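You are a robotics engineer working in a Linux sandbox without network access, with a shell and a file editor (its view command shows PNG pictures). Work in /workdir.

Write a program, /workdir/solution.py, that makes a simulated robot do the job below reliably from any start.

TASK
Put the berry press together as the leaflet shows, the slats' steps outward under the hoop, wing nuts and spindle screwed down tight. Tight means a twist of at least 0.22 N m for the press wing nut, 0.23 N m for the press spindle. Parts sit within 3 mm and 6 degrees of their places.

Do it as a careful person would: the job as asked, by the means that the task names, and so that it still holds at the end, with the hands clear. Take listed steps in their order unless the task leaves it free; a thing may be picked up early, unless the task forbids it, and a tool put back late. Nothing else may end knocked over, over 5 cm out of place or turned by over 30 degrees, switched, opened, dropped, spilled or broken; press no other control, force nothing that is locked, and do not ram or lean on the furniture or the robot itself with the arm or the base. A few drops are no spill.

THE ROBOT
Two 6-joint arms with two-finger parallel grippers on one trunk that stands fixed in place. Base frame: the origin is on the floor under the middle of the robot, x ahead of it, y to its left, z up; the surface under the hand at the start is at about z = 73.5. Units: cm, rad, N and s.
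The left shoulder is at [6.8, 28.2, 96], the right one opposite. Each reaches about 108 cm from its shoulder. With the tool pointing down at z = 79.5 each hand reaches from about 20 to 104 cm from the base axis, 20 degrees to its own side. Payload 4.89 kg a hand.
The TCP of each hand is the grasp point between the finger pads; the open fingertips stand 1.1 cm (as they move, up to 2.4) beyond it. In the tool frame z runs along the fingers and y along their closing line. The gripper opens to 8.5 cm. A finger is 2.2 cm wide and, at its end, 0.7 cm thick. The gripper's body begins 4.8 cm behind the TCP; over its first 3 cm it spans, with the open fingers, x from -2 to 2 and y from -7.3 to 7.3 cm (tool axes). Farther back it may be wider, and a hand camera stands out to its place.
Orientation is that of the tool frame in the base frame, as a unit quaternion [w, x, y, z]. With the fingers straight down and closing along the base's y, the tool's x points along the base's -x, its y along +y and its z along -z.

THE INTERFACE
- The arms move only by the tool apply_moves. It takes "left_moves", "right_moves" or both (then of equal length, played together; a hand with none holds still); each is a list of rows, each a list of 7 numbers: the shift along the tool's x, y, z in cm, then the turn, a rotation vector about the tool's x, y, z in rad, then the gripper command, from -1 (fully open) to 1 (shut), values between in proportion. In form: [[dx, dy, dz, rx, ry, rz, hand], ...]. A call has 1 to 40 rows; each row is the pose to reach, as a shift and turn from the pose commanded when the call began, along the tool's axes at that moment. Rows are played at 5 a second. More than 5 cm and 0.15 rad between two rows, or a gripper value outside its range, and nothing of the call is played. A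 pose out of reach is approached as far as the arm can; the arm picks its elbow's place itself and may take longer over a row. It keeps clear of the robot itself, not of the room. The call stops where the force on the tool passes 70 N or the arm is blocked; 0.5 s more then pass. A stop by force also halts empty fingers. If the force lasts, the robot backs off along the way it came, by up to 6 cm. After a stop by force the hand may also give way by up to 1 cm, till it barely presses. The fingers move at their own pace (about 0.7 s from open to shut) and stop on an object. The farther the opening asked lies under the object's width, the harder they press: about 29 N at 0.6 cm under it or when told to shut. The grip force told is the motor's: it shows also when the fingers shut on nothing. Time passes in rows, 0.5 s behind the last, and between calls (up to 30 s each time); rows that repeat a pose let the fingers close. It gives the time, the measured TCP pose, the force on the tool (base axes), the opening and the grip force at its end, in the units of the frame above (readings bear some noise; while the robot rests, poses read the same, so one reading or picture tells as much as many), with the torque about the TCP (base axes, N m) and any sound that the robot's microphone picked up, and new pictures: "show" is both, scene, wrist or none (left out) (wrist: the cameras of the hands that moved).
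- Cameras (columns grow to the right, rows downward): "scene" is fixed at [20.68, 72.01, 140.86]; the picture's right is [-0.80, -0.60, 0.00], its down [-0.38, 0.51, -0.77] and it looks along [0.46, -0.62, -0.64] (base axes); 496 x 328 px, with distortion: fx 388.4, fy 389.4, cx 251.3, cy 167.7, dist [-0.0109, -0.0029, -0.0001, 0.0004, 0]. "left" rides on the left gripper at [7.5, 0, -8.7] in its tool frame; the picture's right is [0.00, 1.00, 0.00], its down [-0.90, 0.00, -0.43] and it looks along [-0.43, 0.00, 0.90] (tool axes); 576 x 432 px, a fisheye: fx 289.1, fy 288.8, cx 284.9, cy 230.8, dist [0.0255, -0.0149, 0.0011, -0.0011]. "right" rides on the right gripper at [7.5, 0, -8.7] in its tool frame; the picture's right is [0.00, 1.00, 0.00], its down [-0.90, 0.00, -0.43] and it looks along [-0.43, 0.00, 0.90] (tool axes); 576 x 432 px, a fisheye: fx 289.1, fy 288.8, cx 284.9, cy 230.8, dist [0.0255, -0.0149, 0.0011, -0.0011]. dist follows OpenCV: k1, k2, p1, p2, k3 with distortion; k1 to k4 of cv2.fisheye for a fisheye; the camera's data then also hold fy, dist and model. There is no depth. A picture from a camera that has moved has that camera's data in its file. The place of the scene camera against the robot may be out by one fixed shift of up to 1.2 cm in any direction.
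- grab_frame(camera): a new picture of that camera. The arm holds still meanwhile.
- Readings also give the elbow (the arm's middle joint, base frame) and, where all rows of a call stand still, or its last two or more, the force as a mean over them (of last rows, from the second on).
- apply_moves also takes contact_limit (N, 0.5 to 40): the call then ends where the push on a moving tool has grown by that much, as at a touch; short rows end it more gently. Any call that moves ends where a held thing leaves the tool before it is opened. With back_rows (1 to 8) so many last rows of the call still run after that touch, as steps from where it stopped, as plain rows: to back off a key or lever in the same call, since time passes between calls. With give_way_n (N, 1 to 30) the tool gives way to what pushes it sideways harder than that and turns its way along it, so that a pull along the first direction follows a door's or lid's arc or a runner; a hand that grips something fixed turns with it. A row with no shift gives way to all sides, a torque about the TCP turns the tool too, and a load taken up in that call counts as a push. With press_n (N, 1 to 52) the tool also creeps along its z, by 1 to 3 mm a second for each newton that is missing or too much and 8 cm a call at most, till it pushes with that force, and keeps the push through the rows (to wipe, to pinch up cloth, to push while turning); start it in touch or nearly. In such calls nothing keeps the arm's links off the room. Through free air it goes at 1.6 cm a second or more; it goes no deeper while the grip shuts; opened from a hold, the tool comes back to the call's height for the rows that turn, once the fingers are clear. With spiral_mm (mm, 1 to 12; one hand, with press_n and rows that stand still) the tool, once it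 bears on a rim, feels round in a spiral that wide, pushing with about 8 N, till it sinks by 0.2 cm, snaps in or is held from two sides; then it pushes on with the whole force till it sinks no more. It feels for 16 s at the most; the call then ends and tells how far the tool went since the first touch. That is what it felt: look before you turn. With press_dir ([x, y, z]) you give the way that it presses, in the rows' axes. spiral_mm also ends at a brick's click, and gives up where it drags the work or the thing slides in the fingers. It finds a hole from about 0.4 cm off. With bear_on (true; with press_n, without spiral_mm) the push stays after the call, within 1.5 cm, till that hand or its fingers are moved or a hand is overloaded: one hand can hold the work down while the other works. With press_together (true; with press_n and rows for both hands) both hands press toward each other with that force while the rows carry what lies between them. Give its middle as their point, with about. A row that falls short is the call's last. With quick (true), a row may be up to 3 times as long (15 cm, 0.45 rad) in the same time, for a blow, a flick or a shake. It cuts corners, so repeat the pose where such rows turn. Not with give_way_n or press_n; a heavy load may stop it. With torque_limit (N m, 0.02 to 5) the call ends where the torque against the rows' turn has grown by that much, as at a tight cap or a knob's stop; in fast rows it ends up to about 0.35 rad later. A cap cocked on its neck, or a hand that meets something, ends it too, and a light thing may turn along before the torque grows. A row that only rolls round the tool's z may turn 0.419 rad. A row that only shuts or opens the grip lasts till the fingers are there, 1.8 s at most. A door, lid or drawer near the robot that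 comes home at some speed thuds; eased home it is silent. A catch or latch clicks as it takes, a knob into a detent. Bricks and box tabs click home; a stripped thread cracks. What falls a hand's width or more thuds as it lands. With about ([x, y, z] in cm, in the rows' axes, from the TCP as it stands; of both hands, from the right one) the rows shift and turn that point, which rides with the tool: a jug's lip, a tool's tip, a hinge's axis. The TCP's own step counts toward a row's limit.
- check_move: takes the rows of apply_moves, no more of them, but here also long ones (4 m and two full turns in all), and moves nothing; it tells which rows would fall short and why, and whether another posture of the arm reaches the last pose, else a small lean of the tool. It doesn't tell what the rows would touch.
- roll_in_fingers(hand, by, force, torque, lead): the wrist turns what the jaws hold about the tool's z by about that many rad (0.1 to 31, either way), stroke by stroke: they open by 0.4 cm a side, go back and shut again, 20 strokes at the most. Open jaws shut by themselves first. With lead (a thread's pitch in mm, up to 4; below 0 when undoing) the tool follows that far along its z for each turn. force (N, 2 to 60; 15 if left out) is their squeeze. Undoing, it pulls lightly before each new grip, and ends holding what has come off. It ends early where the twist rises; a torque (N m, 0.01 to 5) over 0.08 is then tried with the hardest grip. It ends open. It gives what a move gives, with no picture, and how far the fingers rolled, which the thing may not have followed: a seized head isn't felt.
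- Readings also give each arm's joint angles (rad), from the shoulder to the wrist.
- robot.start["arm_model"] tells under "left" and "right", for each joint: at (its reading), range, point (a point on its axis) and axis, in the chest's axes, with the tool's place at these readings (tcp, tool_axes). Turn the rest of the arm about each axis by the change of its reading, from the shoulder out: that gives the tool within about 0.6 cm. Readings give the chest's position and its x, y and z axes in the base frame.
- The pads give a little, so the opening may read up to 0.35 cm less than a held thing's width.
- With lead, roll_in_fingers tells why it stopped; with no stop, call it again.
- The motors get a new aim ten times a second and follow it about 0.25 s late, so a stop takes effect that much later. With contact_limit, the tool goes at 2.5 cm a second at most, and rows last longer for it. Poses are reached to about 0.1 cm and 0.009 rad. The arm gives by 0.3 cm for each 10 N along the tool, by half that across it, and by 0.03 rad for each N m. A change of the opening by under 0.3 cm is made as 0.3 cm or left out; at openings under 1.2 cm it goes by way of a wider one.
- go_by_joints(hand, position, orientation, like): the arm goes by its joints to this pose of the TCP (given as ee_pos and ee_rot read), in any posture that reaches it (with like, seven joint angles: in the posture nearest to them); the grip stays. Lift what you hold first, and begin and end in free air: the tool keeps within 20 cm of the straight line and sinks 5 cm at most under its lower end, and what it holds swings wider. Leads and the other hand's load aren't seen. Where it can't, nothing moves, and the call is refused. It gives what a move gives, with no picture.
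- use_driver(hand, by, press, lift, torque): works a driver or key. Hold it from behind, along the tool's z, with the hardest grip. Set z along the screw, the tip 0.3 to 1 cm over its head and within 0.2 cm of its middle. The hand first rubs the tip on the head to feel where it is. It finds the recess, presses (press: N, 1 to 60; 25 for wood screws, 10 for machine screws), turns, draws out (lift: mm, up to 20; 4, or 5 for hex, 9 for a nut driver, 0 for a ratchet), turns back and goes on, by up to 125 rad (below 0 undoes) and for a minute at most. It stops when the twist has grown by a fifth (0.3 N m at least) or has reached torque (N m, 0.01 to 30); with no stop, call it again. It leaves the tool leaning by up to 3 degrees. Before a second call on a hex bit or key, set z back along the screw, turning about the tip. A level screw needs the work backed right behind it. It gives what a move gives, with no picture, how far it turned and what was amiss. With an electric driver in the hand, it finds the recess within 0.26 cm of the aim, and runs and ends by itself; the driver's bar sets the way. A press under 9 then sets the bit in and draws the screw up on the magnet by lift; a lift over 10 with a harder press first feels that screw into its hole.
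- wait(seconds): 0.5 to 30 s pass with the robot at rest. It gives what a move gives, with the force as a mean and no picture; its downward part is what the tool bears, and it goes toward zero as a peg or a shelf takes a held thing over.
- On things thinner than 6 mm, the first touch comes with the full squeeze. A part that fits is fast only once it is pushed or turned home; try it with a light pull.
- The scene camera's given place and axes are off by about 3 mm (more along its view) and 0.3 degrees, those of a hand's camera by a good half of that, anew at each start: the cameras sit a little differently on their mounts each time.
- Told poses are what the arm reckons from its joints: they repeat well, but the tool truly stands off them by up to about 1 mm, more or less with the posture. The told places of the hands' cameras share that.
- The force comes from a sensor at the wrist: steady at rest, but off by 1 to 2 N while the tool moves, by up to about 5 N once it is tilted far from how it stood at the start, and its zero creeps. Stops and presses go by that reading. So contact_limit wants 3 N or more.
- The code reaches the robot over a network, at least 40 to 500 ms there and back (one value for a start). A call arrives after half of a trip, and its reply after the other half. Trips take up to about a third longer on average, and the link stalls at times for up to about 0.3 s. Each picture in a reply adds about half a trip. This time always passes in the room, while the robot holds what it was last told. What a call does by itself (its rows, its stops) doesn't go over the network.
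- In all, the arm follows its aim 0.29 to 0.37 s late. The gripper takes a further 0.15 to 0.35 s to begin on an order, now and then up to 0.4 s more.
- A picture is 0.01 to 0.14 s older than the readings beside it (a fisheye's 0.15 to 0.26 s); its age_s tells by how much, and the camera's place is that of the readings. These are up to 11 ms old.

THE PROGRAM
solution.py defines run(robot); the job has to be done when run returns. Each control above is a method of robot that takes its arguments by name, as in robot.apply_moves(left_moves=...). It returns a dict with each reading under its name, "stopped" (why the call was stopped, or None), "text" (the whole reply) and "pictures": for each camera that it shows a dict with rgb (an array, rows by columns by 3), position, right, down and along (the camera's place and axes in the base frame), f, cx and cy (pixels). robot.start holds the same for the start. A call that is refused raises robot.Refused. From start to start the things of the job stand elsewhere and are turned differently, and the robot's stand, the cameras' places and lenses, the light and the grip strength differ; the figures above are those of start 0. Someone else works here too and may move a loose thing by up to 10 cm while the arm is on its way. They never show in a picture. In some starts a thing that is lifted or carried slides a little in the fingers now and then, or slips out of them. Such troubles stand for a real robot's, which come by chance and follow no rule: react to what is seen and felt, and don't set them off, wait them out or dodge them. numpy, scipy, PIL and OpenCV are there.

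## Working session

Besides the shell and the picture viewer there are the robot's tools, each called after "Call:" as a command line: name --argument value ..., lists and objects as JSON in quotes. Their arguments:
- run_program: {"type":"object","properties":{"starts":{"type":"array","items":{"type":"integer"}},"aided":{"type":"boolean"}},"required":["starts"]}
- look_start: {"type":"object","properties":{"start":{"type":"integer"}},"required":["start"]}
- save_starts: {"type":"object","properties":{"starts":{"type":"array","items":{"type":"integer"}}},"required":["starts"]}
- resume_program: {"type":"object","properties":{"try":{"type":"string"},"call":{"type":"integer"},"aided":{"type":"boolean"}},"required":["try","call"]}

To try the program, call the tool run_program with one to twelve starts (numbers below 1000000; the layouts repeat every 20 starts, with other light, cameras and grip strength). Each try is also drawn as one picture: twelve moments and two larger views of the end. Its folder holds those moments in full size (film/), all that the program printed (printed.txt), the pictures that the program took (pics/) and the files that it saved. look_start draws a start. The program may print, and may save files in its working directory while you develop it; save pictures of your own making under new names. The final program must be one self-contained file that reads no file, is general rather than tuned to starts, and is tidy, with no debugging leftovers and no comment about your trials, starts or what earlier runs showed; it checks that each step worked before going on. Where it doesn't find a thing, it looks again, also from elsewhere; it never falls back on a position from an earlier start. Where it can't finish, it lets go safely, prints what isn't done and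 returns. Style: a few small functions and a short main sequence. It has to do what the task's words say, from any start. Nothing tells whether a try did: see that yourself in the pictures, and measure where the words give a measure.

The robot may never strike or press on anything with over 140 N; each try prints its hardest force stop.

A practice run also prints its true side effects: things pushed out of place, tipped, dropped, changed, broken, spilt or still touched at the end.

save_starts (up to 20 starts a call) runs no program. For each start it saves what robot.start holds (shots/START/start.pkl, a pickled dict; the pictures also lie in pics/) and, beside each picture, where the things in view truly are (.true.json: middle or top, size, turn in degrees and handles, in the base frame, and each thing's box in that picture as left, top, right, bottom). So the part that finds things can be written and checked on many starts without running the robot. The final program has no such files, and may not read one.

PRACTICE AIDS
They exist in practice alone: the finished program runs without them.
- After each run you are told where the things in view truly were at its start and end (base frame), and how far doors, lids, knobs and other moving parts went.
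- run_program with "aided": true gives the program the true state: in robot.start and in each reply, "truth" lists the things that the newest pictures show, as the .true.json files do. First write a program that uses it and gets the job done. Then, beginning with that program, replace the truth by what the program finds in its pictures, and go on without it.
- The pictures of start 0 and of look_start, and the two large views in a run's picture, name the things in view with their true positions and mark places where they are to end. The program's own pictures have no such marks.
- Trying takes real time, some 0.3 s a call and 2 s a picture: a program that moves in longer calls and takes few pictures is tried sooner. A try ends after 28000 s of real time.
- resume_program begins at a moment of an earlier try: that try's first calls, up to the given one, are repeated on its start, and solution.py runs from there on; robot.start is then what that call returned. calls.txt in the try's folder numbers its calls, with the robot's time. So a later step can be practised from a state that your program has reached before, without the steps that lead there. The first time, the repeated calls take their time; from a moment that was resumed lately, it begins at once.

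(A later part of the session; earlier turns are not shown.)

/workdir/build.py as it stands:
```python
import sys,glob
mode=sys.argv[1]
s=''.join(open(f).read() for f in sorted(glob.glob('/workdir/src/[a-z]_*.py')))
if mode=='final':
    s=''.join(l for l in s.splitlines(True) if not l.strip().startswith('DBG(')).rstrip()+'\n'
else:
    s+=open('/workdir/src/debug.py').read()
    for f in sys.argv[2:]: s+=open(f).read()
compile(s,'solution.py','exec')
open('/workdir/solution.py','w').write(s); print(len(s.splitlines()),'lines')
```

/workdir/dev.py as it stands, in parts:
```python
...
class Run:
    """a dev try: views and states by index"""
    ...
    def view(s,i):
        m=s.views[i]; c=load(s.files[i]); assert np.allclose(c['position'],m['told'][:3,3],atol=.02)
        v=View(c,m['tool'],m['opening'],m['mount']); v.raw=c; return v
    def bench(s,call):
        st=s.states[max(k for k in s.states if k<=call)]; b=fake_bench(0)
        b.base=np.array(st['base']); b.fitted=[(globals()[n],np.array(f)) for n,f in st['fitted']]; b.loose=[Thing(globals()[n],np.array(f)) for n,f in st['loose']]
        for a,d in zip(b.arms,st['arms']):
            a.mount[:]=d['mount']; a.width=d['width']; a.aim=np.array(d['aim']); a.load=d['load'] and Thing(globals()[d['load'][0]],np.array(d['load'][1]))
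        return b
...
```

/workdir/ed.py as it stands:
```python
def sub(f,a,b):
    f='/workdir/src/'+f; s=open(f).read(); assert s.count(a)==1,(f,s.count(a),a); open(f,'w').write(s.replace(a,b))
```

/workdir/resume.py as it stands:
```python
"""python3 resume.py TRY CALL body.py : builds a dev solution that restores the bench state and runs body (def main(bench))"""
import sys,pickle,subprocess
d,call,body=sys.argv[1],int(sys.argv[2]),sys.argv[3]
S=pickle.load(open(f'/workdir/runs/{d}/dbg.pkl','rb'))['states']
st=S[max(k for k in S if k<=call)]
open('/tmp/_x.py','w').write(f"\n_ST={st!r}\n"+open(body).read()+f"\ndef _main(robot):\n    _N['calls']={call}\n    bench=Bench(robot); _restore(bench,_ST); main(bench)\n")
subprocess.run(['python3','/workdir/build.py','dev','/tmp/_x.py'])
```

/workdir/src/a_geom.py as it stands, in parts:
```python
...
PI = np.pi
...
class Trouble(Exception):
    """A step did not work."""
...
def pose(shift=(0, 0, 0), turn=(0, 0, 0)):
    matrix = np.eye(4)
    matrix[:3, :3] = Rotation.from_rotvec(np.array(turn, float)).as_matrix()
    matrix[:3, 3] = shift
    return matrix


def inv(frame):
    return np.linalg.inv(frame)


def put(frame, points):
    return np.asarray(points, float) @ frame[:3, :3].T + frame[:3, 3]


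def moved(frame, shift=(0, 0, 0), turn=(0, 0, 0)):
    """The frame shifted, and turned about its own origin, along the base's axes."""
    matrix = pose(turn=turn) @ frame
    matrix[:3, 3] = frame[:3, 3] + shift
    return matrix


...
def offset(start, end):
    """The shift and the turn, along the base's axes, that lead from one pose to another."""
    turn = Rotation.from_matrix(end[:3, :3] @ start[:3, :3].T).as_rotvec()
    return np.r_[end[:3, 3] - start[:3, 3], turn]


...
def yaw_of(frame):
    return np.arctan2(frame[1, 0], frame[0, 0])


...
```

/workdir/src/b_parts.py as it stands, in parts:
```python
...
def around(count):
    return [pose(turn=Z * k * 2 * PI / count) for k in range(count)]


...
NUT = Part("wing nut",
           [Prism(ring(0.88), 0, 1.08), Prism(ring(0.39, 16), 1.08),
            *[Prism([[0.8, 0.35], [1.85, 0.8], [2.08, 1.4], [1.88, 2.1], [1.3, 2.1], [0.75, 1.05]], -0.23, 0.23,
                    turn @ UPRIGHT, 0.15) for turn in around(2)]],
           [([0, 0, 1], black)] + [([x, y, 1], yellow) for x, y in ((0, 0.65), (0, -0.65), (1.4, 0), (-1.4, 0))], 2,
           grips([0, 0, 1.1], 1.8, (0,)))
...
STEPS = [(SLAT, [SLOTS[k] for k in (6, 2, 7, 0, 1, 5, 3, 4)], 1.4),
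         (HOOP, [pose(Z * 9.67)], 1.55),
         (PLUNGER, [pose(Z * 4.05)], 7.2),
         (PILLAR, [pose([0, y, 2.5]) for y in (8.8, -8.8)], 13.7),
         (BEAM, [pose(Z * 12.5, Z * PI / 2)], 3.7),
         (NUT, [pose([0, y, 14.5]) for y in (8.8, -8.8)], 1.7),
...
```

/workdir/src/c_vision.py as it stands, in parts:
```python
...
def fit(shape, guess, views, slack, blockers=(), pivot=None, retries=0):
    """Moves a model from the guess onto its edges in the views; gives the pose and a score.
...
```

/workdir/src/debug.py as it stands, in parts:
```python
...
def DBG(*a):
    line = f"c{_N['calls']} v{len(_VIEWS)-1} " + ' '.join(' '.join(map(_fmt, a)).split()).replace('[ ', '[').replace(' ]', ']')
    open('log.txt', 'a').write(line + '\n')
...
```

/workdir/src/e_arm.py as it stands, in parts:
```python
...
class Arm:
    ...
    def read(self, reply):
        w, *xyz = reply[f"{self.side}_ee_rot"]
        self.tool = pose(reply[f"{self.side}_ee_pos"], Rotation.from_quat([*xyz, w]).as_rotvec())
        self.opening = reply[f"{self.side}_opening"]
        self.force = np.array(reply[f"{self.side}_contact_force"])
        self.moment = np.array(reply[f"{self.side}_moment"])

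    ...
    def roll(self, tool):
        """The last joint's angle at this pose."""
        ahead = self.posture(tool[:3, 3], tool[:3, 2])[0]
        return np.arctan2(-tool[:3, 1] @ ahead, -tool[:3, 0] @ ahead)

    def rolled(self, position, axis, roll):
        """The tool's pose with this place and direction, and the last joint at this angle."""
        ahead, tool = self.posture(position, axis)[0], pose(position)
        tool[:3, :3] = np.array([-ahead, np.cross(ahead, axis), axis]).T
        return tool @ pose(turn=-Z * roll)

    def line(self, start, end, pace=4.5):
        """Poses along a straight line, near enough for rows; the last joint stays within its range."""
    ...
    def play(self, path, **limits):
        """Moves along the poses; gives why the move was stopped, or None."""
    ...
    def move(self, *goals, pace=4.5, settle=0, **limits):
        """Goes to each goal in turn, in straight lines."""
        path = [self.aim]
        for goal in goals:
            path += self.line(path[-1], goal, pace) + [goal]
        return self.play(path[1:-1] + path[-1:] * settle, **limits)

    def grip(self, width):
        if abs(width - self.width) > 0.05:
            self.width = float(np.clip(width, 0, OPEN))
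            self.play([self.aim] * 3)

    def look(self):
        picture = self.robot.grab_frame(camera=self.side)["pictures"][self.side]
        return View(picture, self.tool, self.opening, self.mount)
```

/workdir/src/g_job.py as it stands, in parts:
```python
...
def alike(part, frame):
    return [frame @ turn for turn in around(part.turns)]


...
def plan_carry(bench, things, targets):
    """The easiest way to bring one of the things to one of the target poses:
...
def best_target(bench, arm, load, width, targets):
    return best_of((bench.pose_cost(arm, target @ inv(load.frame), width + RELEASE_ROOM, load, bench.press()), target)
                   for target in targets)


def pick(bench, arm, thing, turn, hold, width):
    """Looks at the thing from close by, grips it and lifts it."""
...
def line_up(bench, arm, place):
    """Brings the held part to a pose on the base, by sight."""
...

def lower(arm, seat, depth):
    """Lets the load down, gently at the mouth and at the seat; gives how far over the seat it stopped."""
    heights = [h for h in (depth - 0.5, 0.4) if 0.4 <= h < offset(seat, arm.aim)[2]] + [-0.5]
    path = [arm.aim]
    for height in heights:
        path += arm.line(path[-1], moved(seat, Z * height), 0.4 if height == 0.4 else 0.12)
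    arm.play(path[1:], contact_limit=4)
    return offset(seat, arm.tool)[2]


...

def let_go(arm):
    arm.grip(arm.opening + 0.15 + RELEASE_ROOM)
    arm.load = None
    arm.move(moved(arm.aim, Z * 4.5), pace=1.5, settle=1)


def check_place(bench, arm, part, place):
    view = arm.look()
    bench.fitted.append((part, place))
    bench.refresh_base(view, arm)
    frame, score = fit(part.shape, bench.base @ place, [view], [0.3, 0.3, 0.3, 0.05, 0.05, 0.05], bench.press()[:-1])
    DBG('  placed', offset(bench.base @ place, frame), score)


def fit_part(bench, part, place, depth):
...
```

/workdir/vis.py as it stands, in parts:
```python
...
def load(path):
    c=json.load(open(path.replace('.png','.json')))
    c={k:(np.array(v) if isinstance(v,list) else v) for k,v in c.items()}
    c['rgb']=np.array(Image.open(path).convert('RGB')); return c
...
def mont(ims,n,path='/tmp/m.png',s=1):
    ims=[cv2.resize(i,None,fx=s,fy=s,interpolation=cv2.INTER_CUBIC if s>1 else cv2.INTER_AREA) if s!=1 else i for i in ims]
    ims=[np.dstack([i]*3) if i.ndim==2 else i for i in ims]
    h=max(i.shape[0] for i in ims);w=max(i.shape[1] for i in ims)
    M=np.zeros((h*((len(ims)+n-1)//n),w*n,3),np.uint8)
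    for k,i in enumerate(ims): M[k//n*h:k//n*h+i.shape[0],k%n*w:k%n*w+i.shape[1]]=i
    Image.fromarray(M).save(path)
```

```bash
cd /workdir; grep -v slip runs/014_start0/log.txt | cut -c1-170
```

```text
c252 v1 TEXT ['heard: thud']
c255 v3 survey pillar [0.83, 0.19, 0.19]
c255 v3 PLAN pillar 0.75 right [0. 0. 9.72]r[0. 0. 180.] 2.15
c257 v4 pick pillar right [74.55 -25.56 74.29]r[-168. 0.1 0.1] [0.01 -0.01 -0.]d[0. -0. 0.8] 0.80
c260 v4 gripped [0.07 0.06 -0.]d[0.2 -0.2 0.3] 2.04 [-0.7 -0.7 0.5]
c262 v5 held [0.1 -0.03 0.14]d[0.2 -0.2 0.] 0.72 2.04
c264 v6 held [0. 0.01 0.]d[-0. -0. 0.] 0.48 2.04
c264 v6 base [0.02 0.02 0.]d[0. -0. -0.2] 0.64
c264 v6 miss [0.17 0.02 -0.09]d[-0.2 0.2 -0.4] lag [0. 0. 0.]d[0.2 -0.2 0.1]
c266 v7 held [-0. 0.02 -0.]d[-0. 0. 0.] 0.53 2.04
c266 v7 base [-0.02 0. 0.]d[0. -0. 0.1] 0.66
c266 v7 miss [-0.11 -0.01 -0.02]d[-0.2 0.2 -0.2] lag [0.01 -0.02 0.02]d[0.2 -0.2 0.4]
c268 v7 lowered [0. 0. 0.] 13.39 [0.06 0.05 13.39]d[0.2 -0.2 0.2] [0.2 -0.8 -0.8] [0.11 0.01 -0.01]
c270 v7 lowered [0. 0.07 0.] 6.27 [-0.01 -0.09 6.27]d[-0. 0.2 -0.3] [-0.1 -2. -0.1] [0.15 -0.1 -0.01]
c272 v7 lowered [-0.07 0. 0.] 6.59 [-0.06 0.02 6.59]d[0. -0.2 0.2] [-0.5 -1.5 -0.2] [0.13 -0.07 -0.01]
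c274 v7 lowered [-0. -0.07 0.] 9.47 [-0.06 0.01 9.47]d[-0.2 0.3 0.2] [-0.8 -0.6 -0.2] [0.03 -0.06 -0.02]
c276 v7 lowered [0.07 -0. 0.] 8.80 [0.07 -0.04 8.8]d[0.1 -0. -0.3] [-1. -1.3 -0.7] [0.14 -0.07 0.02]
c278 v7 lowered [0. 0.14 0.] 8.49 [0.11 0.02 8.49]d[0.1 -0.2 -0.1] [-0.6 -1.8 -0.1] [0.06 -0.06 -0.01]
c280 v7 lowered [-0.1 0.1 0.] 6.99 [0.02 -0.01 6.99]d[-0.3 0.1 0.2] [-0.2 -1.3 -0.4] [0.15 -0.07 0.02]
c283 v7 lowered [-0.14 0. 0.] -0.07 [-0.07 0.03 -0.07]d[0. 0.1 -0.3] [-0.4 -0.8 0.5] [0.1 -0.08 0.03]
c286 v8 base [-0.01 0. -0.]d[-0. 0. -0.2] 0.62
c286 v8 placed [-0.06 -0.04 0.02]d[0.1 0. -0.] 0.59
c286 v8 CRASH Traceback (most recent call last): File "solution.py", line 944, in run try: _main(_Spy(robot)) ~~~~~^^^^^^^^^^^^^ File "solution.py", line 969, in _main be
c286 v8 END real 158.40 cpu 3.60
```

```bash
cd /workdir && head -12 runs/014_start0/calls_log.txt | cut -c1-150; ls runs/014_start0/film runs/012_start0/film runs/014_start0/pics | head -50; cat > /tmp/t.py <<'E'
exec(open('dev.py').read())
R=Run('runs/014_start0')
ims=[R.view(i).raw['rgb'][::-1,::-1] for i in (0,2)]
im=cv2.imread('runs/012_start0/film.png')[600:,:,::-1]
ims+= [cv2.resize(im[:,20:620],(576,432)),cv2.resize(im[:,690:1230],(576,432))]
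mont(ims,2)
E
python3 - < /tmp/t.py
```

```text
c246 t499.1 apply_moves right n22 {} p[46.14, -46.31, 105.73] q-0.45 f[0.0, -0.3, -0.6] m[0.02, 0.01, 0.0] o2.04 g28.5 
c247 t503.0 apply_moves left n12 {} p[58.5, 26.47, 99.3] q-0.003 f[-0.6, 0.7, -0.7] m[-0.07, -0.06, 0.02] o8.51 g0.1 
c249 t506.0 apply_moves left n11 {} p[73.49, 41.51, 99.31] q0.002 f[-0.7, -0.1, -0.6] m[0.0, -0.1, 0.0] o8.51 g0.1 
c251 t509.4 apply_moves left n13 {} p[46.04, 46.17, 106.05] q-0.442 f[-0.6, -0.2, -0.9] m[0.06, -0.08, 0.03] o8.51 g0.1 
c252 t513.6 apply_moves right n14 {} p[58.45, -13.47, 99.37] q-0.002 f[-0.5, -0.8, 0.0] m[0.1, -0.07, -0.01] o8.51 g0.1 
c254 t516.6 apply_moves right n11 {} p[73.55, -28.46, 99.41] q-0.002 f[-0.3, -0.6, 0.1] m[0.07, -0.02, 0.0] o8.51 g0.1 
c256 t522.0 apply_moves right n8 {} p[74.52, -25.41, 88.37] q-0.154 f[0.1, -0.4, 0.3] m[0.05, 0.03, 0.01] o3.95 g0.1 
c258 t523.1 apply_moves right n1 {} p[74.48, -25.52, 87.25] q-0.173 f[0.0, -1.0, 0.2] m[0.12, 0.02, 0.02] o3.95 g0.0 
c259 t525.6 apply_moves right n9 {'contact_limit': 6} p[74.61, -25.49, 84.0] q-0.171 f[-0.6, -0.7, 0.1] m[0.1, -0.08, 0.0] o3.95 g0.0 
c260 t527.4 apply_moves right n3 {} p[74.6, -25.49, 84.01] q-0.171 f[-0.7, -0.7, 0.5] m[0.09, -0.08, 0.0] o2.04 g28.5 
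c261 t529.1 apply_moves right n5 {} p[74.55, -25.48, 87.52] q-0.171 f[-0.6, -0.9, -0.4] m[0.11, -0.1, -0.02] o2.04 g29.2 
c263 t534.3 apply_moves right n21 {} p[67.37, 15.11, 101.23] q2.155 f[-0.5, -0.9, -0.2] m[0.11, -0.07, 0.02] o2.04 g28.6 
runs/012_start0/film:
00_485s.png
01_485s.png
02_485s.png
03_485s.png
04_485s.png
05_485s.png
06_492s.png
07_492s.png
08_492s.png
09_492s.png
10_492s.png
11_492s.png

runs/014_start0/film:
00_485s.png
01_485s.png
02_514s.png
03_514s.png
04_514s.png
05_541s.png
06_541s.png
07_574s.png
08_574s.png
09_574s.png
10_597s.png
11_597s.png

runs/014_start0/pics:
287_left.json
287_left.png
289_left.json
289_left.png
293_right.json
293_right.png
295_right.json
295_right.png
297_right.json
297_right.png
302_right.json
302_right.png
304_right.json
304_right.png
306_right.json
306_right.png
328_right.json
328_right.png
```

View /tmp/m.png

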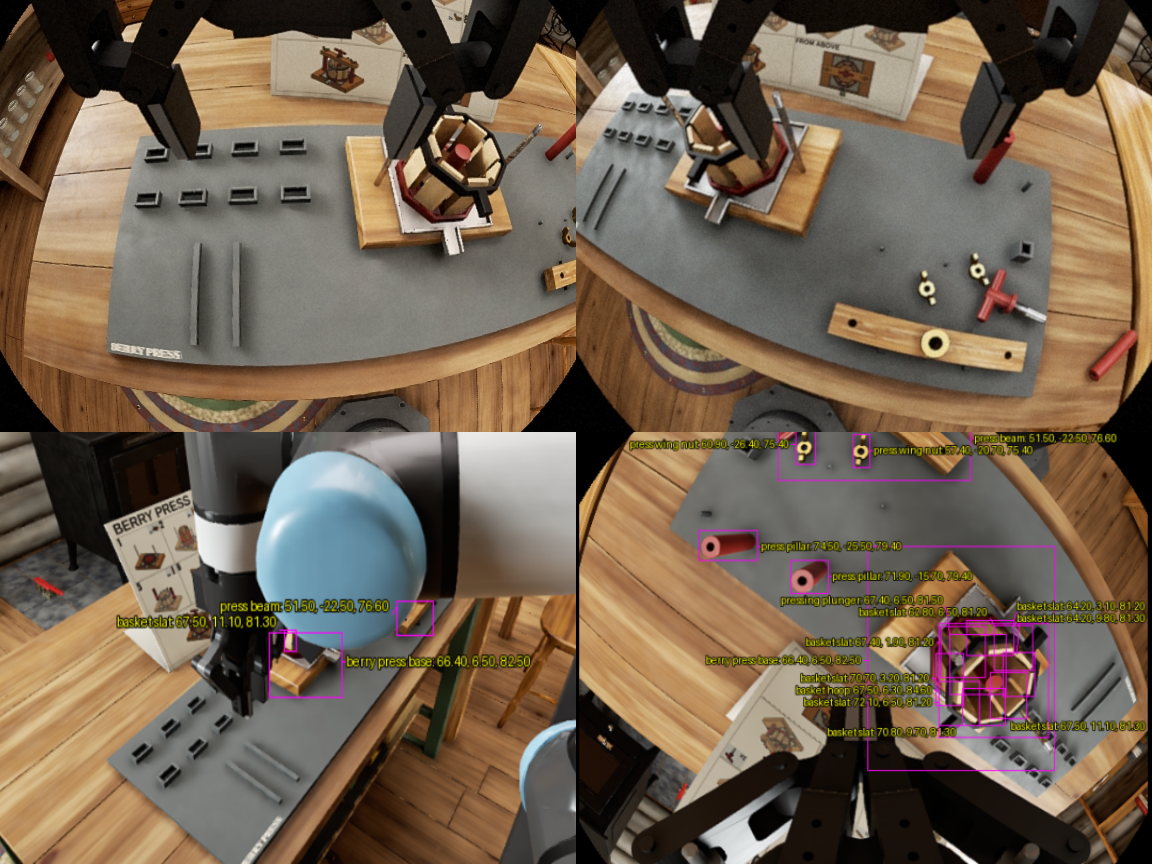

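```bash
cd /workdir && python3 - <<'E'
exec(open('/workdir/ed.py').read())
s=open('src/g_job.py').read()
a=s.index('def lower('); b=s.index('def let_go')
s=s[:a]+'''def lower(arm, seat, height, force):
    """Lets the load down to a height over its seat, slowly at the end; gives the height it got to."""
    goal = moved(seat, Z * height)
    near = moved(goal, Z * min(1.2, offset(goal, arm.aim)[2]))
    arm.play(arm.line(arm.aim, near, 0.45) + arm.line(near, goal, 0.13), contact_limit=force)
    DBG('  lowered', offset(seat @ arm.load.frame, arm.tool @ arm.load.frame), arm.force, arm.moment)
    return offset(seat, arm.tool)[2]


def enter(bench, arm, place, depth):
    """Starts the held part into its place; where it lands on the rim, it tries close beside.
    Gives the tool's pose with the part seated."""
    hover = line_up(bench, arm, moved(place, Z * (depth + 0.8)))
    sidesteps = [np.zeros(3)] + [put(turn, Y * r) for r, n in ((0.1, 4), (0.19, 8), (0.28, 8)) for turn in around(n)]
    for sidestep in sidesteps:
        seat = moved(hover, (bench.base @ place)[:3, :3] @ sidestep - Z * (depth + 0.8))
        arm.move(moved(seat, Z * (depth + 0.6)))
        if lower(arm, seat, depth - 0.6, 4) < depth - 0.42:
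            return seat
    raise Trouble(f"the {arm.load.part.name} does not go into its place")


def insert(bench, arm, place, depth):
    seat = enter(bench, arm, place, depth)
    if not any(lower(arm, seat, -0.35, force) < 0.2 for force in (8, 10, 12)):
        raise Trouble(f"the {arm.load.part.name} does not go all the way down")


'''+s[b:]
open('src/g_job.py','w').write(s)
E
cat > /tmp/b.py <<'E'
def main(bench):
    arm=bench.arms[1]; arm.aim=arm.tool
    assert arm.opening>1
    part, places, depth = STEPS[3]
    place=places[0]
    place = inv(bench.base) @ best_target(bench, arm, arm.load, arm.opening, alike(part, bench.base @ place))[1]
    insert(bench, arm, place, depth)
    let_go(arm)
    check_place(bench, arm, part, place)
    fit_part(bench, part, places[1], depth)
    part, places, depth = STEPS[4]
    fit_part(bench, part, places[0], depth)
    part, places, depth = STEPS[5]
    place=places[0]
    things = [thing for thing in bench.loose if thing.part is part]
    cost, arm, *choice = plan_carry(bench, things, alike(part, bench.base @ place))
    DBG('PLAN', part.name, cost, arm.side, choice[2], choice[3])
    pick(bench, arm, *choice)
    place = inv(bench.base) @ best_target(bench, arm, arm.load, arm.opening, alike(part, bench.base @ place))[1]
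    line_up(bench, arm, moved(place, Z * (depth + 0.8)))
E
python3 resume.py 012_start0 245 /tmp/b.py
```

```text
979 lines
```

Call:
resume_program --try "012_start0" --call 245

```text
start 0: the program ran to its end; ended at 602 s after 55 calls; force stops 0; side effects: berry nut1 is still touched; picture: runs/015_start0/film.png
truly, at the start (base frame, cm): berry press base middle [66.4, 6.5, 82.5], turned -90.0 degrees; basket slat middle [67.5, 46.0, 78.6], turned 180.0 degrees; basket slat middle [67.5, 39.2, 78.6], turned 180.0 degrees; basket slat middle [67.5, 32.4, 78.6], turned 180.0 degrees; basket slat middle [67.5, 25.6, 78.6], turned 180.0 degrees; basket slat middle [75.0, 46.0, 78.6], turned 180.0 degrees; basket slat middle [75.0, 39.2, 78.6], turned 180.0 degrees; basket slat middle [75.0, 32.4, 78.6], turned 180.0 degrees; basket slat middle [75.0, 25.6, 78.6], turned 180.0 degrees; basket hoop middle [56.7, 39.2, 75.5], turned 78.0 degrees; pressing plunger middle [73.0, -16.0, 77.5], turned -90.0 degrees; press pillar middle [74.5, -25.5, 79.4], turned -90.0 degrees; press pillar middle [74.5, -32.5, 79.4], turned -90.0 degrees; press beam middle [51.5, -22.5, 76.6], turned -90.0 degrees; press wing nut middle [60.9, -26.4, 75.4], turned 33.0 degrees; press wing nut middle [57.4, -20.7, 75.4], turned -151.0 degrees
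truly, at the end (base frame, cm): berry press base middle [66.4, 6.5, 82.5], turned -90.0 degrees; basket slat middle [67.5, 11.0, 81.3], turned 90.0 degrees; basket slat middle [70.7, 3.2, 81.2], turned -46.0 degrees; basket slat middle [70.8, 9.7, 81.3], turned 45.0 degrees; basket slat middle [64.2, 9.8, 81.2], turned 135.0 degrees; basket slat middle [67.4, 1.9, 81.2], turned -90.0 degrees; basket slat middle [62.8, 6.5, 81.2], turned -180.0 degrees; basket slat middle [72.1, 6.5, 81.2], turned 0.0 degrees; basket slat middle [64.2, 3.1, 81.2], turned -135.0 degrees; basket hoop middle [67.4, 6.3, 84.6], turned 91.0 degrees; pressing plunger middle [67.4, 6.5, 81.5], turned -61.0 degrees; press pillar middle [67.5, -2.4, 82.0], turned -113.0 degrees; press pillar middle [67.5, 15.4, 82.0], turned -52.0 degrees; press beam middle [67.5, 6.5, 88.4], turned -90.0 degrees; press wing nut middle [60.9, -26.4, 75.4], turned 33.0 degrees; press wing nut middle [67.5, 15.3, 92.4], turned -180.0 degrees
```

```bash
cd /workdir; grep -v -e slip -e " base " runs/015_start0/log.txt | cut -c1-170
```

```text
c247 v0 held [-0.01 -0. -0.01]d[0. -0. -0.] 0.71 2.04
c247 v0 miss [0.09 -0.04 0.05]d[-0.5 0.2 -0.4] lag [-0.06 0.02 -0.06]d[0.5 -0.1 0.2]
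c249 v0 lowered [0.01 0.07 13.09]d[0.5 -0.2 0.4] [-0.3 -0.9 0.2] [0.1 0. 0.01]
c250 v0 lowered [-0.06 0.05 0.11]d[0.5 -0.2 0.4] [-0.6 -0.1 0.9] [-0.01 -0.13 0.04]
c253 v1 placed [0.02 0.05 -0.02]d[-0.2 -0.1 -0.] 0.80
c253 v1 PLAN pillar 0.62 right [0. 0. 9.72]r[0. 0. 180.] 2.15
c255 v2 pick pillar right [74.53 -25.55 74.29]r[-157.8 0.1 0.] [-0.02 -0.02 -0.]d[0. -0. 7.4] 0.82
c258 v2 gripped [-0.01 -0. 0.02]d[-0.2 0.2 -0.2] 2.04 [-0.3 -0.9 0.5]
c260 v3 held [-0. 0.02 0.]d[-0. -0. -0.] 0.66 2.04
c262 v4 held [-0.1 0.04 0.08]d[-0.2 -0.5 -0.] 0.73 2.04
c262 v4 miss [-0.15 -0.22 0.17]d[-0. 0.3 0.3] lag [0. 0. 0.]d[-0.2 0.2 -0.2]
c264 v5 held [0. -0.03 -0.]d[0. 0. 0.] 0.69 2.04
c264 v5 miss [-0.02 0.06 -0.04]d[0.2 -0.1 0.2] lag [0. 0.02 0.04]d[-0.2 0.1 -0.3]
c266 v5 lowered [0.03 -0.08 13.07]d[-0.2 0.1 -0.2] [-0.1 -1. -0.7] [0.13 -0.03 0.01]
c267 v5 lowered [0.02 -0.07 0.01]d[-0.1 -0. -0.2] [-0.3 -0.2 6.3] [0.2 -0.16 0.01]
c270 v6 placed [0.09 -0.07 -0.05]d[-0. -0.3 0.] 0.80
c270 v6 PLAN beam 2.08 left [0. 0. 2.55]r[0. 0. 180.] 3.40
c273 v7 pick beam left [51.52 -22.62 75.19]r[89.8 0.3 -0.5] [-0.02 -0.11 0.09]d[-0.3 -0.6 -0.3] 0.87
c276 v7 gripped [0.04 -0.02 -0.01]d[0.2 0.4 -0.] 3.39 [-0.8 0. -0.6]
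c278 v8 held [0.01 0.01 0.01]d[0. -0. 0.] 0.71 3.39
c280 v9 held [0.01 -0.01 0.01]d[-0. 0. -0.] 0.72 3.39
c280 v9 miss [0.01 0.02 -0.15]d[-0.2 -0.1 0.] lag [0. 0. 0.]d[0.2 0.1 -0.1]
c282 v10 held [0.01 0.02 0.01]d[0. -0. 0.] 0.71 3.39
c282 v10 miss [0.02 0.02 0.02]d[-0.2 -0.1 0.1] lag [-0.03 -0.05 -0.01]d[0.2 0.1 -0.]
c284 v10 lowered [0.02 -0.02 3.05]d[0.2 0.1 -0.1] [-0.4 -0.5 -1.6] [0.07 -0.06 0.]
c285 v10 lowered [0.01 -0.01 0.14]d[-0. 0.2 -0.1] [-0.2 -0.3 -0.1] [-0.07 -0.03 0.02]
c288 v11 placed [0.02 0. 0.12]d[0.1 -0.4 0.1] 0.84
c288 v11 PLAN wing nut 1.95 right [0. 0. 2.63]r[0. 0. 180.] 1.80
c291 v12 pick wing nut right [57.44 -20.73 74.28]r[-151.2 0. -0.] [-0.01 0. 0.]d[-0. -0. -0.] 0.67
c294 v12 gripped [0.02 0.03 -0.05]d[-0.3 -0.1 -0.3] 1.79 [-0.6 -0.8 0.2]
c296 v13 held [0.01 -0.01 0.]d[-0. -0. -0.] 0.68 1.79
c298 v14 held [-0. 0.01 -0.]d[0. -0. -0.] 0.61 1.79
c298 v14 miss [-0.25 0.03 0.2]d[0.2 -0.1 0.9] lag [0. 0. 0.]d[-0.2 0.1 -0.4]
c300 v15 held [0.01 -0.01 0.01]d[-0. 0. -0.] 0.57 1.79
c300 v15 miss [-0.05 0.03 0.01]d[0.2 0. 0.2] lag [0.09 -0.02 -0.]d[-0.2 -0. -0.4]
c300 v15 END real 157.52 cpu 3.46
```

```bash
cd /workdir && cat > /tmp/b.py <<'E'
def main(bench):
    arm=bench.arms[1]
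    part, places, depth = STEPS[5]
    target=bench.base@places[0]
    def show(tag): DBG(tag,'roll',arm.roll(arm.tool),'nut',offset(target,arm.tool@arm.load.frame)[:3],'F',arm.force,arm.moment,arm.opening)
    def spin(angle,step=0.4,**lim):
        n=int(abs(angle)/step)+1
        piv=arm.aim@arm.load.frame
        return arm.play([piv@pose(turn=-Z*a)@inv(piv)@arm.aim for a in np.linspace(0,angle,n+1)[1:]],**lim)
    def spin2(angle,step=0.4,**lim):
        n=int(abs(angle)/step)+1
        return arm.play([arm.aim@pose(turn=Z*a) for a in np.linspace(0,angle,n+1)[1:]],**lim)
    show('start'); DBG(arm.load.frame)
    spin(arm.roll(arm.aim)-2.9,0.14); show('back')
    place=inv(bench.base)@moved(target,turn=Z*(yaw_of(arm.tool@arm.load.frame)-yaw_of(target)))
    hover=line_up(bench,arm,moved(place,Z*(depth+0.8)))
    seat=moved(hover,-Z*(depth+0.8))
    lower(arm,seat,0.3,4); show('touch')
    arm.look()
    for i in range(7):
        DBG(spin2(0.8,0.3,press_n=4,torque_limit=0.2)); show('turn')
    arm.look()
E
python3 resume.py 015_start0 300 /tmp/b.py
```

```text
981 lines
```

Call:
resume_program --try "015_start0" --call 300

```text
start 0: the program ran to its end; ended at 621 s after 13 calls; force stops 0; side effects: berry nut1 is still touched; picture: runs/016_start0/film.png
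truly, at the start (base frame, cm): berry press base middle [66.4, 6.5, 82.5], turned -90.0 degrees; basket slat middle [67.5, 46.0, 78.6], turned 180.0 degrees; basket slat middle [67.5, 39.2, 78.6], turned 180.0 degrees; basket slat middle [67.5, 32.4, 78.6], turned 180.0 degrees; basket slat middle [67.5, 25.6, 78.6], turned 180.0 degrees; basket slat middle [75.0, 46.0, 78.6], turned 180.0 degrees; basket slat middle [75.0, 39.2, 78.6], turned 180.0 degrees; basket slat middle [75.0, 32.4, 78.6], turned 180.0 degrees; basket slat middle [75.0, 25.6, 78.6], turned 180.0 degrees; basket hoop middle [56.7, 39.2, 75.5], turned 78.0 degrees; pressing plunger middle [73.0, -16.0, 77.5], turned -90.0 degrees; press pillar middle [74.5, -25.5, 79.4], turned -90.0 degrees; press pillar middle [74.5, -32.5, 79.4], turned -90.0 degrees; press beam middle [51.5, -22.5, 76.6], turned -90.0 degrees; press wing nut middle [60.9, -26.4, 75.4], turned 33.0 degrees; press wing nut middle [57.4, -20.7, 75.4], turned -151.0 degrees
truly, at the end (base frame, cm): berry press base middle [66.4, 6.5, 82.5], turned -90.0 degrees; basket slat middle [67.5, 11.0, 81.3], turned 90.0 degrees; basket slat middle [70.7, 3.2, 81.2], turned -46.0 degrees; basket slat middle [70.8, 9.7, 81.3], turned 45.0 degrees; basket slat middle [64.2, 9.8, 81.2], turned 135.0 degrees; basket slat middle [67.4, 1.9, 81.2], turned -90.0 degrees; basket slat middle [62.9, 6.5, 81.2], turned -180.0 degrees; basket slat middle [72.1, 6.5, 81.2], turned 0.0 degrees; basket slat middle [64.2, 3.1, 81.2], turned -135.0 degrees; basket hoop middle [67.5, 6.3, 84.6], turned 91.0 degrees; pressing plunger middle [67.4, 6.5, 81.5], turned -61.0 degrees; press pillar middle [67.5, -2.4, 82.0], turned -113.0 degrees;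 press pillar middle [67.5, 15.3, 82.0], turned -53.0 degrees; press beam middle [67.5, 6.5, 88.4], turned -90.0 degrees; press wing nut middle [60.9, -26.4, 75.4], turned 33.0 degrees; press wing nut middle [67.5, 15.3, 90.7], turned 62.0 degrees
```

```bash
cd /workdir; grep -v -e slip -e " base " runs/016_start0/log.txt | cut -c1-220
```

```text
c300 v-1 start roll -0.59 nut [0.03 -0.04 2.5] F [-1. -1. 0.2] [0.12 -0.15 0.01] 1.79
c300 v-1 [0.01 -0.01 2.59]r[-0. -0. 180.]
c301 v-1 back roll 2.89 nut [-0. -0.01 2.48] F [-0.2 -1.1 -0.3] [0.14 -0.03 0.] 1.79
c303 v0 held [0.01 -0. 0.01]d[-0. -0. 0.] 0.55 1.79
c303 v0 miss [-0.02 -0.04 -0.04]d[0.3 0.2 -0.] lag [0.02 0.02 0.05]d[-0.3 -0.2 -0.1]
c304 v0 lowered [0.04 -0.03 1.62]d[-0.4 -0.1 -0.4] [-1.3 -1.1 0.1] [0.18 -0.1 0.01]
c304 v0 touch roll 2.88 nut [0.06 -0.06 1.62] F [-1.3 -1.1 0.1] [0.18 -0.1 0.01] 1.79
c306 v1 None
c306 v1 turn roll 2.09 nut [-0.02 -0.08 1.3] F [-4.4 -0.5 1.3] [0.09 -0.05 -0.01] 1.79
c307 v1 None
c307 v1 turn roll 1.28 nut [0.01 -0.02 1.12] F [-4.2 -0.2 1.] [0.24 -0.05 0.01] 1.79
c308 v1 None
c308 v1 turn roll 0.48 nut [0.03 -0.06 0.87] F [-2.1 1.1 0.2] [0.19 -0.04 0.02] 1.79
c309 v1 None
c309 v1 turn roll -0.32 nut [-0. -0.06 0.76] F [-3.5 0.8 5.7] [0.1 -0.13 0.03] 1.79
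c310 v1 None
c310 v1 turn roll -1.12 nut [-0.01 -0.08 0.75] F [-1.8 -1. 4.6] [0.18 -0.05 0.05] 1.79
c311 v1 None
c311 v1 turn roll -1.92 nut [-0.02 -0.1 0.74] F [-1.5 -0.8 3.] [0.11 -0.09 0.04] 1.79
c312 v1 None
c312 v1 turn roll -2.71 nut [-0.04 -0.08 0.72] F [-3.5 -2.7 3.1] [0.08 0.02 0.06] 1.79
c313 v2 END real 49.04 cpu 0.24
```

```bash
cd /workdir && cat > /tmp/b.py <<'E'
def main(bench):
    arm=bench.arms[1]
    part, places, depth = STEPS[5]
    target=bench.base@places[0]
    def show(tag): DBG(tag,'roll',arm.roll(arm.tool),'tool',offset(target,arm.tool)[:3],'F',arm.force,arm.moment,arm.opening)
    def spin(start,angle,dz=0,step=0.4,**lim):
        n=int(abs(angle)/step)+1
        return arm.play([start@pose(Z*dz*a,Z*angle*a) for a in np.linspace(0,1,n+1)[1:]],**lim)
    h=0.72; arm.load=None
    for i in range(18):
        roll=arm.roll(arm.tool)
        arm.grip(5.2)
        g=arm.rolled(target[:3,3]+Z*(h+0.42+2.43),-Z,roll)
        spin(g,-PI); 
        if i%3==0:
            v=arm.look(); guess=moved(target,Z*h,Z*(yaw_of(arm.tool)-yaw_of(target)))
            f,s=fit(NUT.shape,guess,[v],[.1,.1,.3,.01,.01,.3],retries=1); DBG('   seen',h,offset(guess,f),s)
        arm.grip(0); show('grip')
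        st=spin(arm.aim,PI,0.055,0.4 if h>0.25 else 0.15,torque_limit=0.12); show('turned')
        h=max(0,h-0.055)
        if st: break
    for i in range(14):
        spin(arm.aim,0.04); show('nudge')
        if arm.moment[2]>0.33: break
E
python3 resume.py 016_start0 312 /tmp/b.py
```

```text
983 lines
```

Call:
resume_program --try "016_start0" --call 312

```text
start 0: the program crashed; ended at 623 s after 2 calls; force stops 0; side effects: none; picture: runs/017_start0/film.png
truly, at the start (base frame, cm): berry press base middle [66.4, 6.5, 82.5], turned -90.0 degrees; basket slat middle [67.5, 46.0, 78.6], turned 180.0 degrees; basket slat middle [67.5, 39.2, 78.6], turned 180.0 degrees; basket slat middle [67.5, 32.4, 78.6], turned 180.0 degrees; basket slat middle [67.5, 25.6, 78.6], turned 180.0 degrees; basket slat middle [75.0, 46.0, 78.6], turned 180.0 degrees; basket slat middle [75.0, 39.2, 78.6], turned 180.0 degrees; basket slat middle [75.0, 32.4, 78.6], turned 180.0 degrees; basket slat middle [75.0, 25.6, 78.6], turned 180.0 degrees; basket hoop middle [56.7, 39.2, 75.5], turned 78.0 degrees; pressing plunger middle [73.0, -16.0, 77.5], turned -90.0 degrees; press pillar middle [74.5, -25.5, 79.4], turned -90.0 degrees; press pillar middle [74.5, -32.5, 79.4], turned -90.0 degrees; press beam middle [51.5, -22.5, 76.6], turned -90.0 degrees; press wing nut middle [60.9, -26.4, 75.4], turned 33.0 degrees; press wing nut middle [57.4, -20.7, 75.4], turned -151.0 degrees
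truly, at the end (base frame, cm): berry press base middle [66.4, 6.5, 82.5], turned -90.0 degrees; basket slat middle [67.5, 11.0, 81.3], turned 90.0 degrees; basket slat middle [70.7, 3.2, 81.2], turned -46.0 degrees; basket slat middle [70.8, 9.7, 81.3], turned 45.0 degrees; basket slat middle [64.2, 9.8, 81.2], turned 136.0 degrees; basket slat middle [67.4, 1.9, 81.2], turned -90.0 degrees; basket slat middle [62.9, 6.5, 81.2], turned -180.0 degrees; basket slat middle [72.1, 6.5, 81.2], turned 0.0 degrees; basket slat middle [64.2, 3.1, 81.2], turned -135.0 degrees; basket hoop middle [67.5, 6.3, 84.6], turned 91.0 degrees; pressing plunger middle [67.4, 6.5, 81.5], turned -61.0 degrees; press pillar middle [67.5, -2.4, 82.0], turned -113.0 degrees; press pillar middle [67.5, 15.3, 82.0], turned -53.0 degrees; press beam middle [67.5, 6.5, 88.4], turned -90.0 degrees; press wing nut middle [60.9, -26.4, 75.4], turned 33.0 degrees; press wing nut middle [67.5, 15.3, 90.7], turned 62.0 degrees
Traceback (most recent call last):
  File "solution.py", line 948, in run
    try: _main(_Spy(robot))
         ~~~~~^^^^^^^^^^^^^
  File "solution.py", line 983, in _main
    bench=Bench(robot); _restore(bench,_ST); main(bench)
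                                             ~~~~^^^^^^^
  File "solution.py", line 969, in main
    spin(g,-PI);
    ~~~~^^^^^^^
  File "solution.py", line 963, in spin
    return arm.play([start@pose(Z*dz*a,Z*angle*a) for a in np.linspace(0,1,n+1)[1:]],**lim)
           ~~~~~~~~^^^^^^^^^^^^^^^^^^^^^^^^^^^^^^^^^^^^^^^^^^^^^^^^^^^^^^^^^^^^^^^^^^^^^^^^
  File "solution.py", line 576, in play
    reply = self.robot.apply_moves(**{f"{self.side}_moves": rows}, **limits)
  File "solution.py", line 926, in call
    r = getattr(s._r, name)(**kw)
Refused: row 1 steps farther than a row can; nothing moved
```

```bash
cd /workdir; grep -v -e slip -e " base " -e " grip" runs/017_start0/log.txt | cut -c1-320
```

```text
c313 v-1 CRASH Traceback (most recent call last): File "solution.py", line 948, in run try: _main(_Spy(robot)) ~~~~~^^^^^^^^^^^^^ File "solution.py", line 983, in _main bench=Bench(robot); _restore(bench,_ST); main(bench) ~~~~^^^^^^^ File "solution.py", line 969, in main spin(g,-PI); ~~~~^^^^^^^ File "solution.py", lin
c313 v-1 END real 3.84 cpu 0.01
```

```bash
cd /workdir && python3 - <<'E'
s=open('/tmp/b.py').read()
s=s.replace("spin(g,-PI); ","arm.move(g); spin(g,-PI)")
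s=s.replace("""        st=spin(arm.aim,PI,0.055,0.4 if h>0.25 else 0.15,torque_limit=0.12); show('turned')""","""        try: st=spin(arm.aim,PI,0.055,0.4 if h>0.25 else 0.145,torque_limit=0.12)
        except bench.robot.Refused as e: DBG(e); st=spin(arm.aim,PI,0,0.4 if h>0.25 else 0.145,torque_limit=0.12)
        show('turned')""")
open('/tmp/b.py','w').write(s)
E
python3 resume.py 016_start0 312 /tmp/b.py
```

```text
985 lines
```

Call:
resume_program --try "016_start0" --call 312

```text
start 0: the program ran to its end; ended at 753 s after 74 calls; force stops 0; side effects: berry nut1 is still touched; picture: runs/018_start0/film.png
truly, at the start (base frame, cm): berry press base middle [66.4, 6.5, 82.5], turned -90.0 degrees; basket slat middle [67.5, 46.0, 78.6], turned 180.0 degrees; basket slat middle [67.5, 39.2, 78.6], turned 180.0 degrees; basket slat middle [67.5, 32.4, 78.6], turned 180.0 degrees; basket slat middle [67.5, 25.6, 78.6], turned 180.0 degrees; basket slat middle [75.0, 46.0, 78.6], turned 180.0 degrees; basket slat middle [75.0, 39.2, 78.6], turned 180.0 degrees; basket slat middle [75.0, 32.4, 78.6], turned 180.0 degrees; basket slat middle [75.0, 25.6, 78.6], turned 180.0 degrees; basket hoop middle [56.7, 39.2, 75.5], turned 78.0 degrees; pressing plunger middle [73.0, -16.0, 77.5], turned -90.0 degrees; press pillar middle [74.5, -25.5, 79.4], turned -90.0 degrees; press pillar middle [74.5, -32.5, 79.4], turned -90.0 degrees; press beam middle [51.5, -22.5, 76.6], turned -90.0 degrees; press wing nut middle [60.9, -26.4, 75.4], turned 33.0 degrees; press wing nut middle [57.4, -20.7, 75.4], turned -151.0 degrees
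truly, at the end (base frame, cm): berry press base middle [66.5, 6.5, 82.5], turned -90.0 degrees; basket slat middle [67.6, 11.0, 81.3], turned 90.0 degrees; basket slat middle [70.8, 3.2, 81.2], turned -46.0 degrees; basket slat middle [70.9, 9.7, 81.3], turned 45.0 degrees; basket slat middle [64.3, 9.8, 81.2], turned 135.0 degrees; basket slat middle [67.5, 1.9, 81.2], turned -90.0 degrees; basket slat middle [62.9, 6.6, 81.2], turned 180.0 degrees; basket slat middle [64.3, 3.2, 81.2], turned -135.0 degrees; basket hoop middle [67.5, 6.3, 84.6], turned 90.0 degrees; pressing plunger middle [67.5, 6.5, 81.5], turned -61.0 degrees; press pillar middle [67.5, -2.4, 82.0], turned -113.0 degrees; press pillar middle [67.6, 15.4, 82.0], turned -53.0 degrees; press beam middle [67.6, 6.5, 88.4], turned -90.0 degrees; press wing nut middle [60.9, -26.4, 75.4], turned 33.0 degrees; press wing nut middle [67.6, 15.3, 90.0], turned -139.0 degrees; press spindle middle [57.4, -32.0, 75.8], turned 163.0 degrees
```

```bash
cd /workdir; grep -v -e slip -e " base " -e " grip" runs/018_start0/log.txt | cut -c1-320
```

```text
c316 v0 seen 0.72 [-0. 0.02 0.04]d[0. -0. 5.] 0.65
c318 v0 turned roll -2.72 tool [-0.05 -0.01 3.38] F [-5.8 -3.5 0.9] [0.1 -0.01 0.03] 1.76
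c323 v0 turned roll -2.72 tool [-0.03 -0.03 3.33] F [-3.9 -2.2 1.] [0.1 0.06 0.04] 1.68
c328 v0 turned roll -2.73 tool [-0.03 -0.03 3.3] F [-4.4 -3.3 0.8] [0.12 -0.06 0.03] 1.65
c332 v1 seen 0.55 [0.01 -0. 0.07]d[0. -0. 6.3] 0.33
c334 v1 turned roll -2.74 tool [-0.02 -0.04 3.2] F [-3.4 -3. 0.5] [0.13 -0.07 0.02] 1.68
c339 v1 turned roll -2.74 tool [-0.01 -0.04 3.13] F [-3.9 -3.4 0.3] [0.08 -0.04 0.04] 1.68
c344 v1 turned roll -2.75 tool [0.02 -0.02 3.08] F [-4.5 -3.5 -0.1] [0.09 -0.12 0.05] 1.68
c348 v2 seen 0.39 [0.05 -0.03 0.05]d[0. -0. 7.6] 0.33
c350 v2 turned roll -2.76 tool [0. -0.07 3.02] F [-3.1 -4.1 0.7] [0.19 -0.03 0.04] 1.68
c355 v2 turned roll -2.77 tool [0.04 -0.01 2.93] F [-3.6 -3.3 0.9] [0.11 0. 0.06] 1.68
c360 v2 turned roll -2.78 tool [0.03 -0.02 2.9] F [-4.3 -3.2 0.4] [0.09 -0.13 0.05] 1.68
c364 v3 seen 0.22 [0.06 -0.04 -0.01]d[-0. -0. 5.6] 0.27
c366 v3 turned roll -2.78 tool [0.04 -0. 2.87] F [-3.8 -2.8 1.1] [0.09 -0.05 0.04] 1.68
c371 v3 turned roll -2.79 tool [0.06 -0. 2.78] F [-0.9 -0.4 0.1] [0.04 -0.13 0.03] 1.68
c376 v3 TEXT ['stopped in row 3 (right hand): the torque grew by the amount asked; the commanded pose is now the measured one']
c376 v3 turned roll 0.02 tool [0.06 0.01 2.79] F [-1. -0.8 0.4] [0.13 -0.14 -0.09] 1.68
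c377 v3 nudge roll -0.01 tool [0.06 0.01 2.79] F [-1.6 -1. 0.3] [0.13 -0.21 0.11] 1.68
c378 v3 nudge roll -0.06 tool [0.06 0.01 2.79] F [-1.3 -1.5 0.1] [0.2 -0.16 0.15] 1.68
c379 v3 nudge roll -0.10 tool [0.07 0.01 2.79] F [-0.8 -1.3 0.2] [0.19 -0.11 0.17] 1.68
c380 v3 nudge roll -0.13 tool [0.07 0.01 2.79] F [-1. -1.4 0.2] [0.22 -0.15 0.19] 1.68
c381 v3 nudge roll -0.17 tool [0.07 -0. 2.79] F [-0.8 -1.4 0.1] [0.19 -0.1 0.22] 1.68
c382 v3 nudge roll -0.21 tool [0.07 -0. 2.79] F [-0.7 -1.5 0.5] [0.2 -0.15 0.27] 1.68
c383 v3 nudge roll -0.25 tool [0.07 0.01 2.79] F [-0.7 -0.9 0.1] [0.14 -0.2 0.27] 1.68
c384 v3 nudge roll -0.29 tool [0.07 0.01 2.79] F [-1. -0.5 0.1] [0.08 -0.23 0.29] 1.71
c385 v3 nudge roll -0.33 tool [0.08 0.01 2.79] F [-0.4 -0.6 0.] [0.14 -0.14 0.32] 1.71
c386 v3 nudge roll -0.36 tool [0.08 0.01 2.79] F [-0.7 -1.3 0.2] [0.14 -0.13 0.38] 1.71
c386 v3 END real 279.31 cpu 0.50
```

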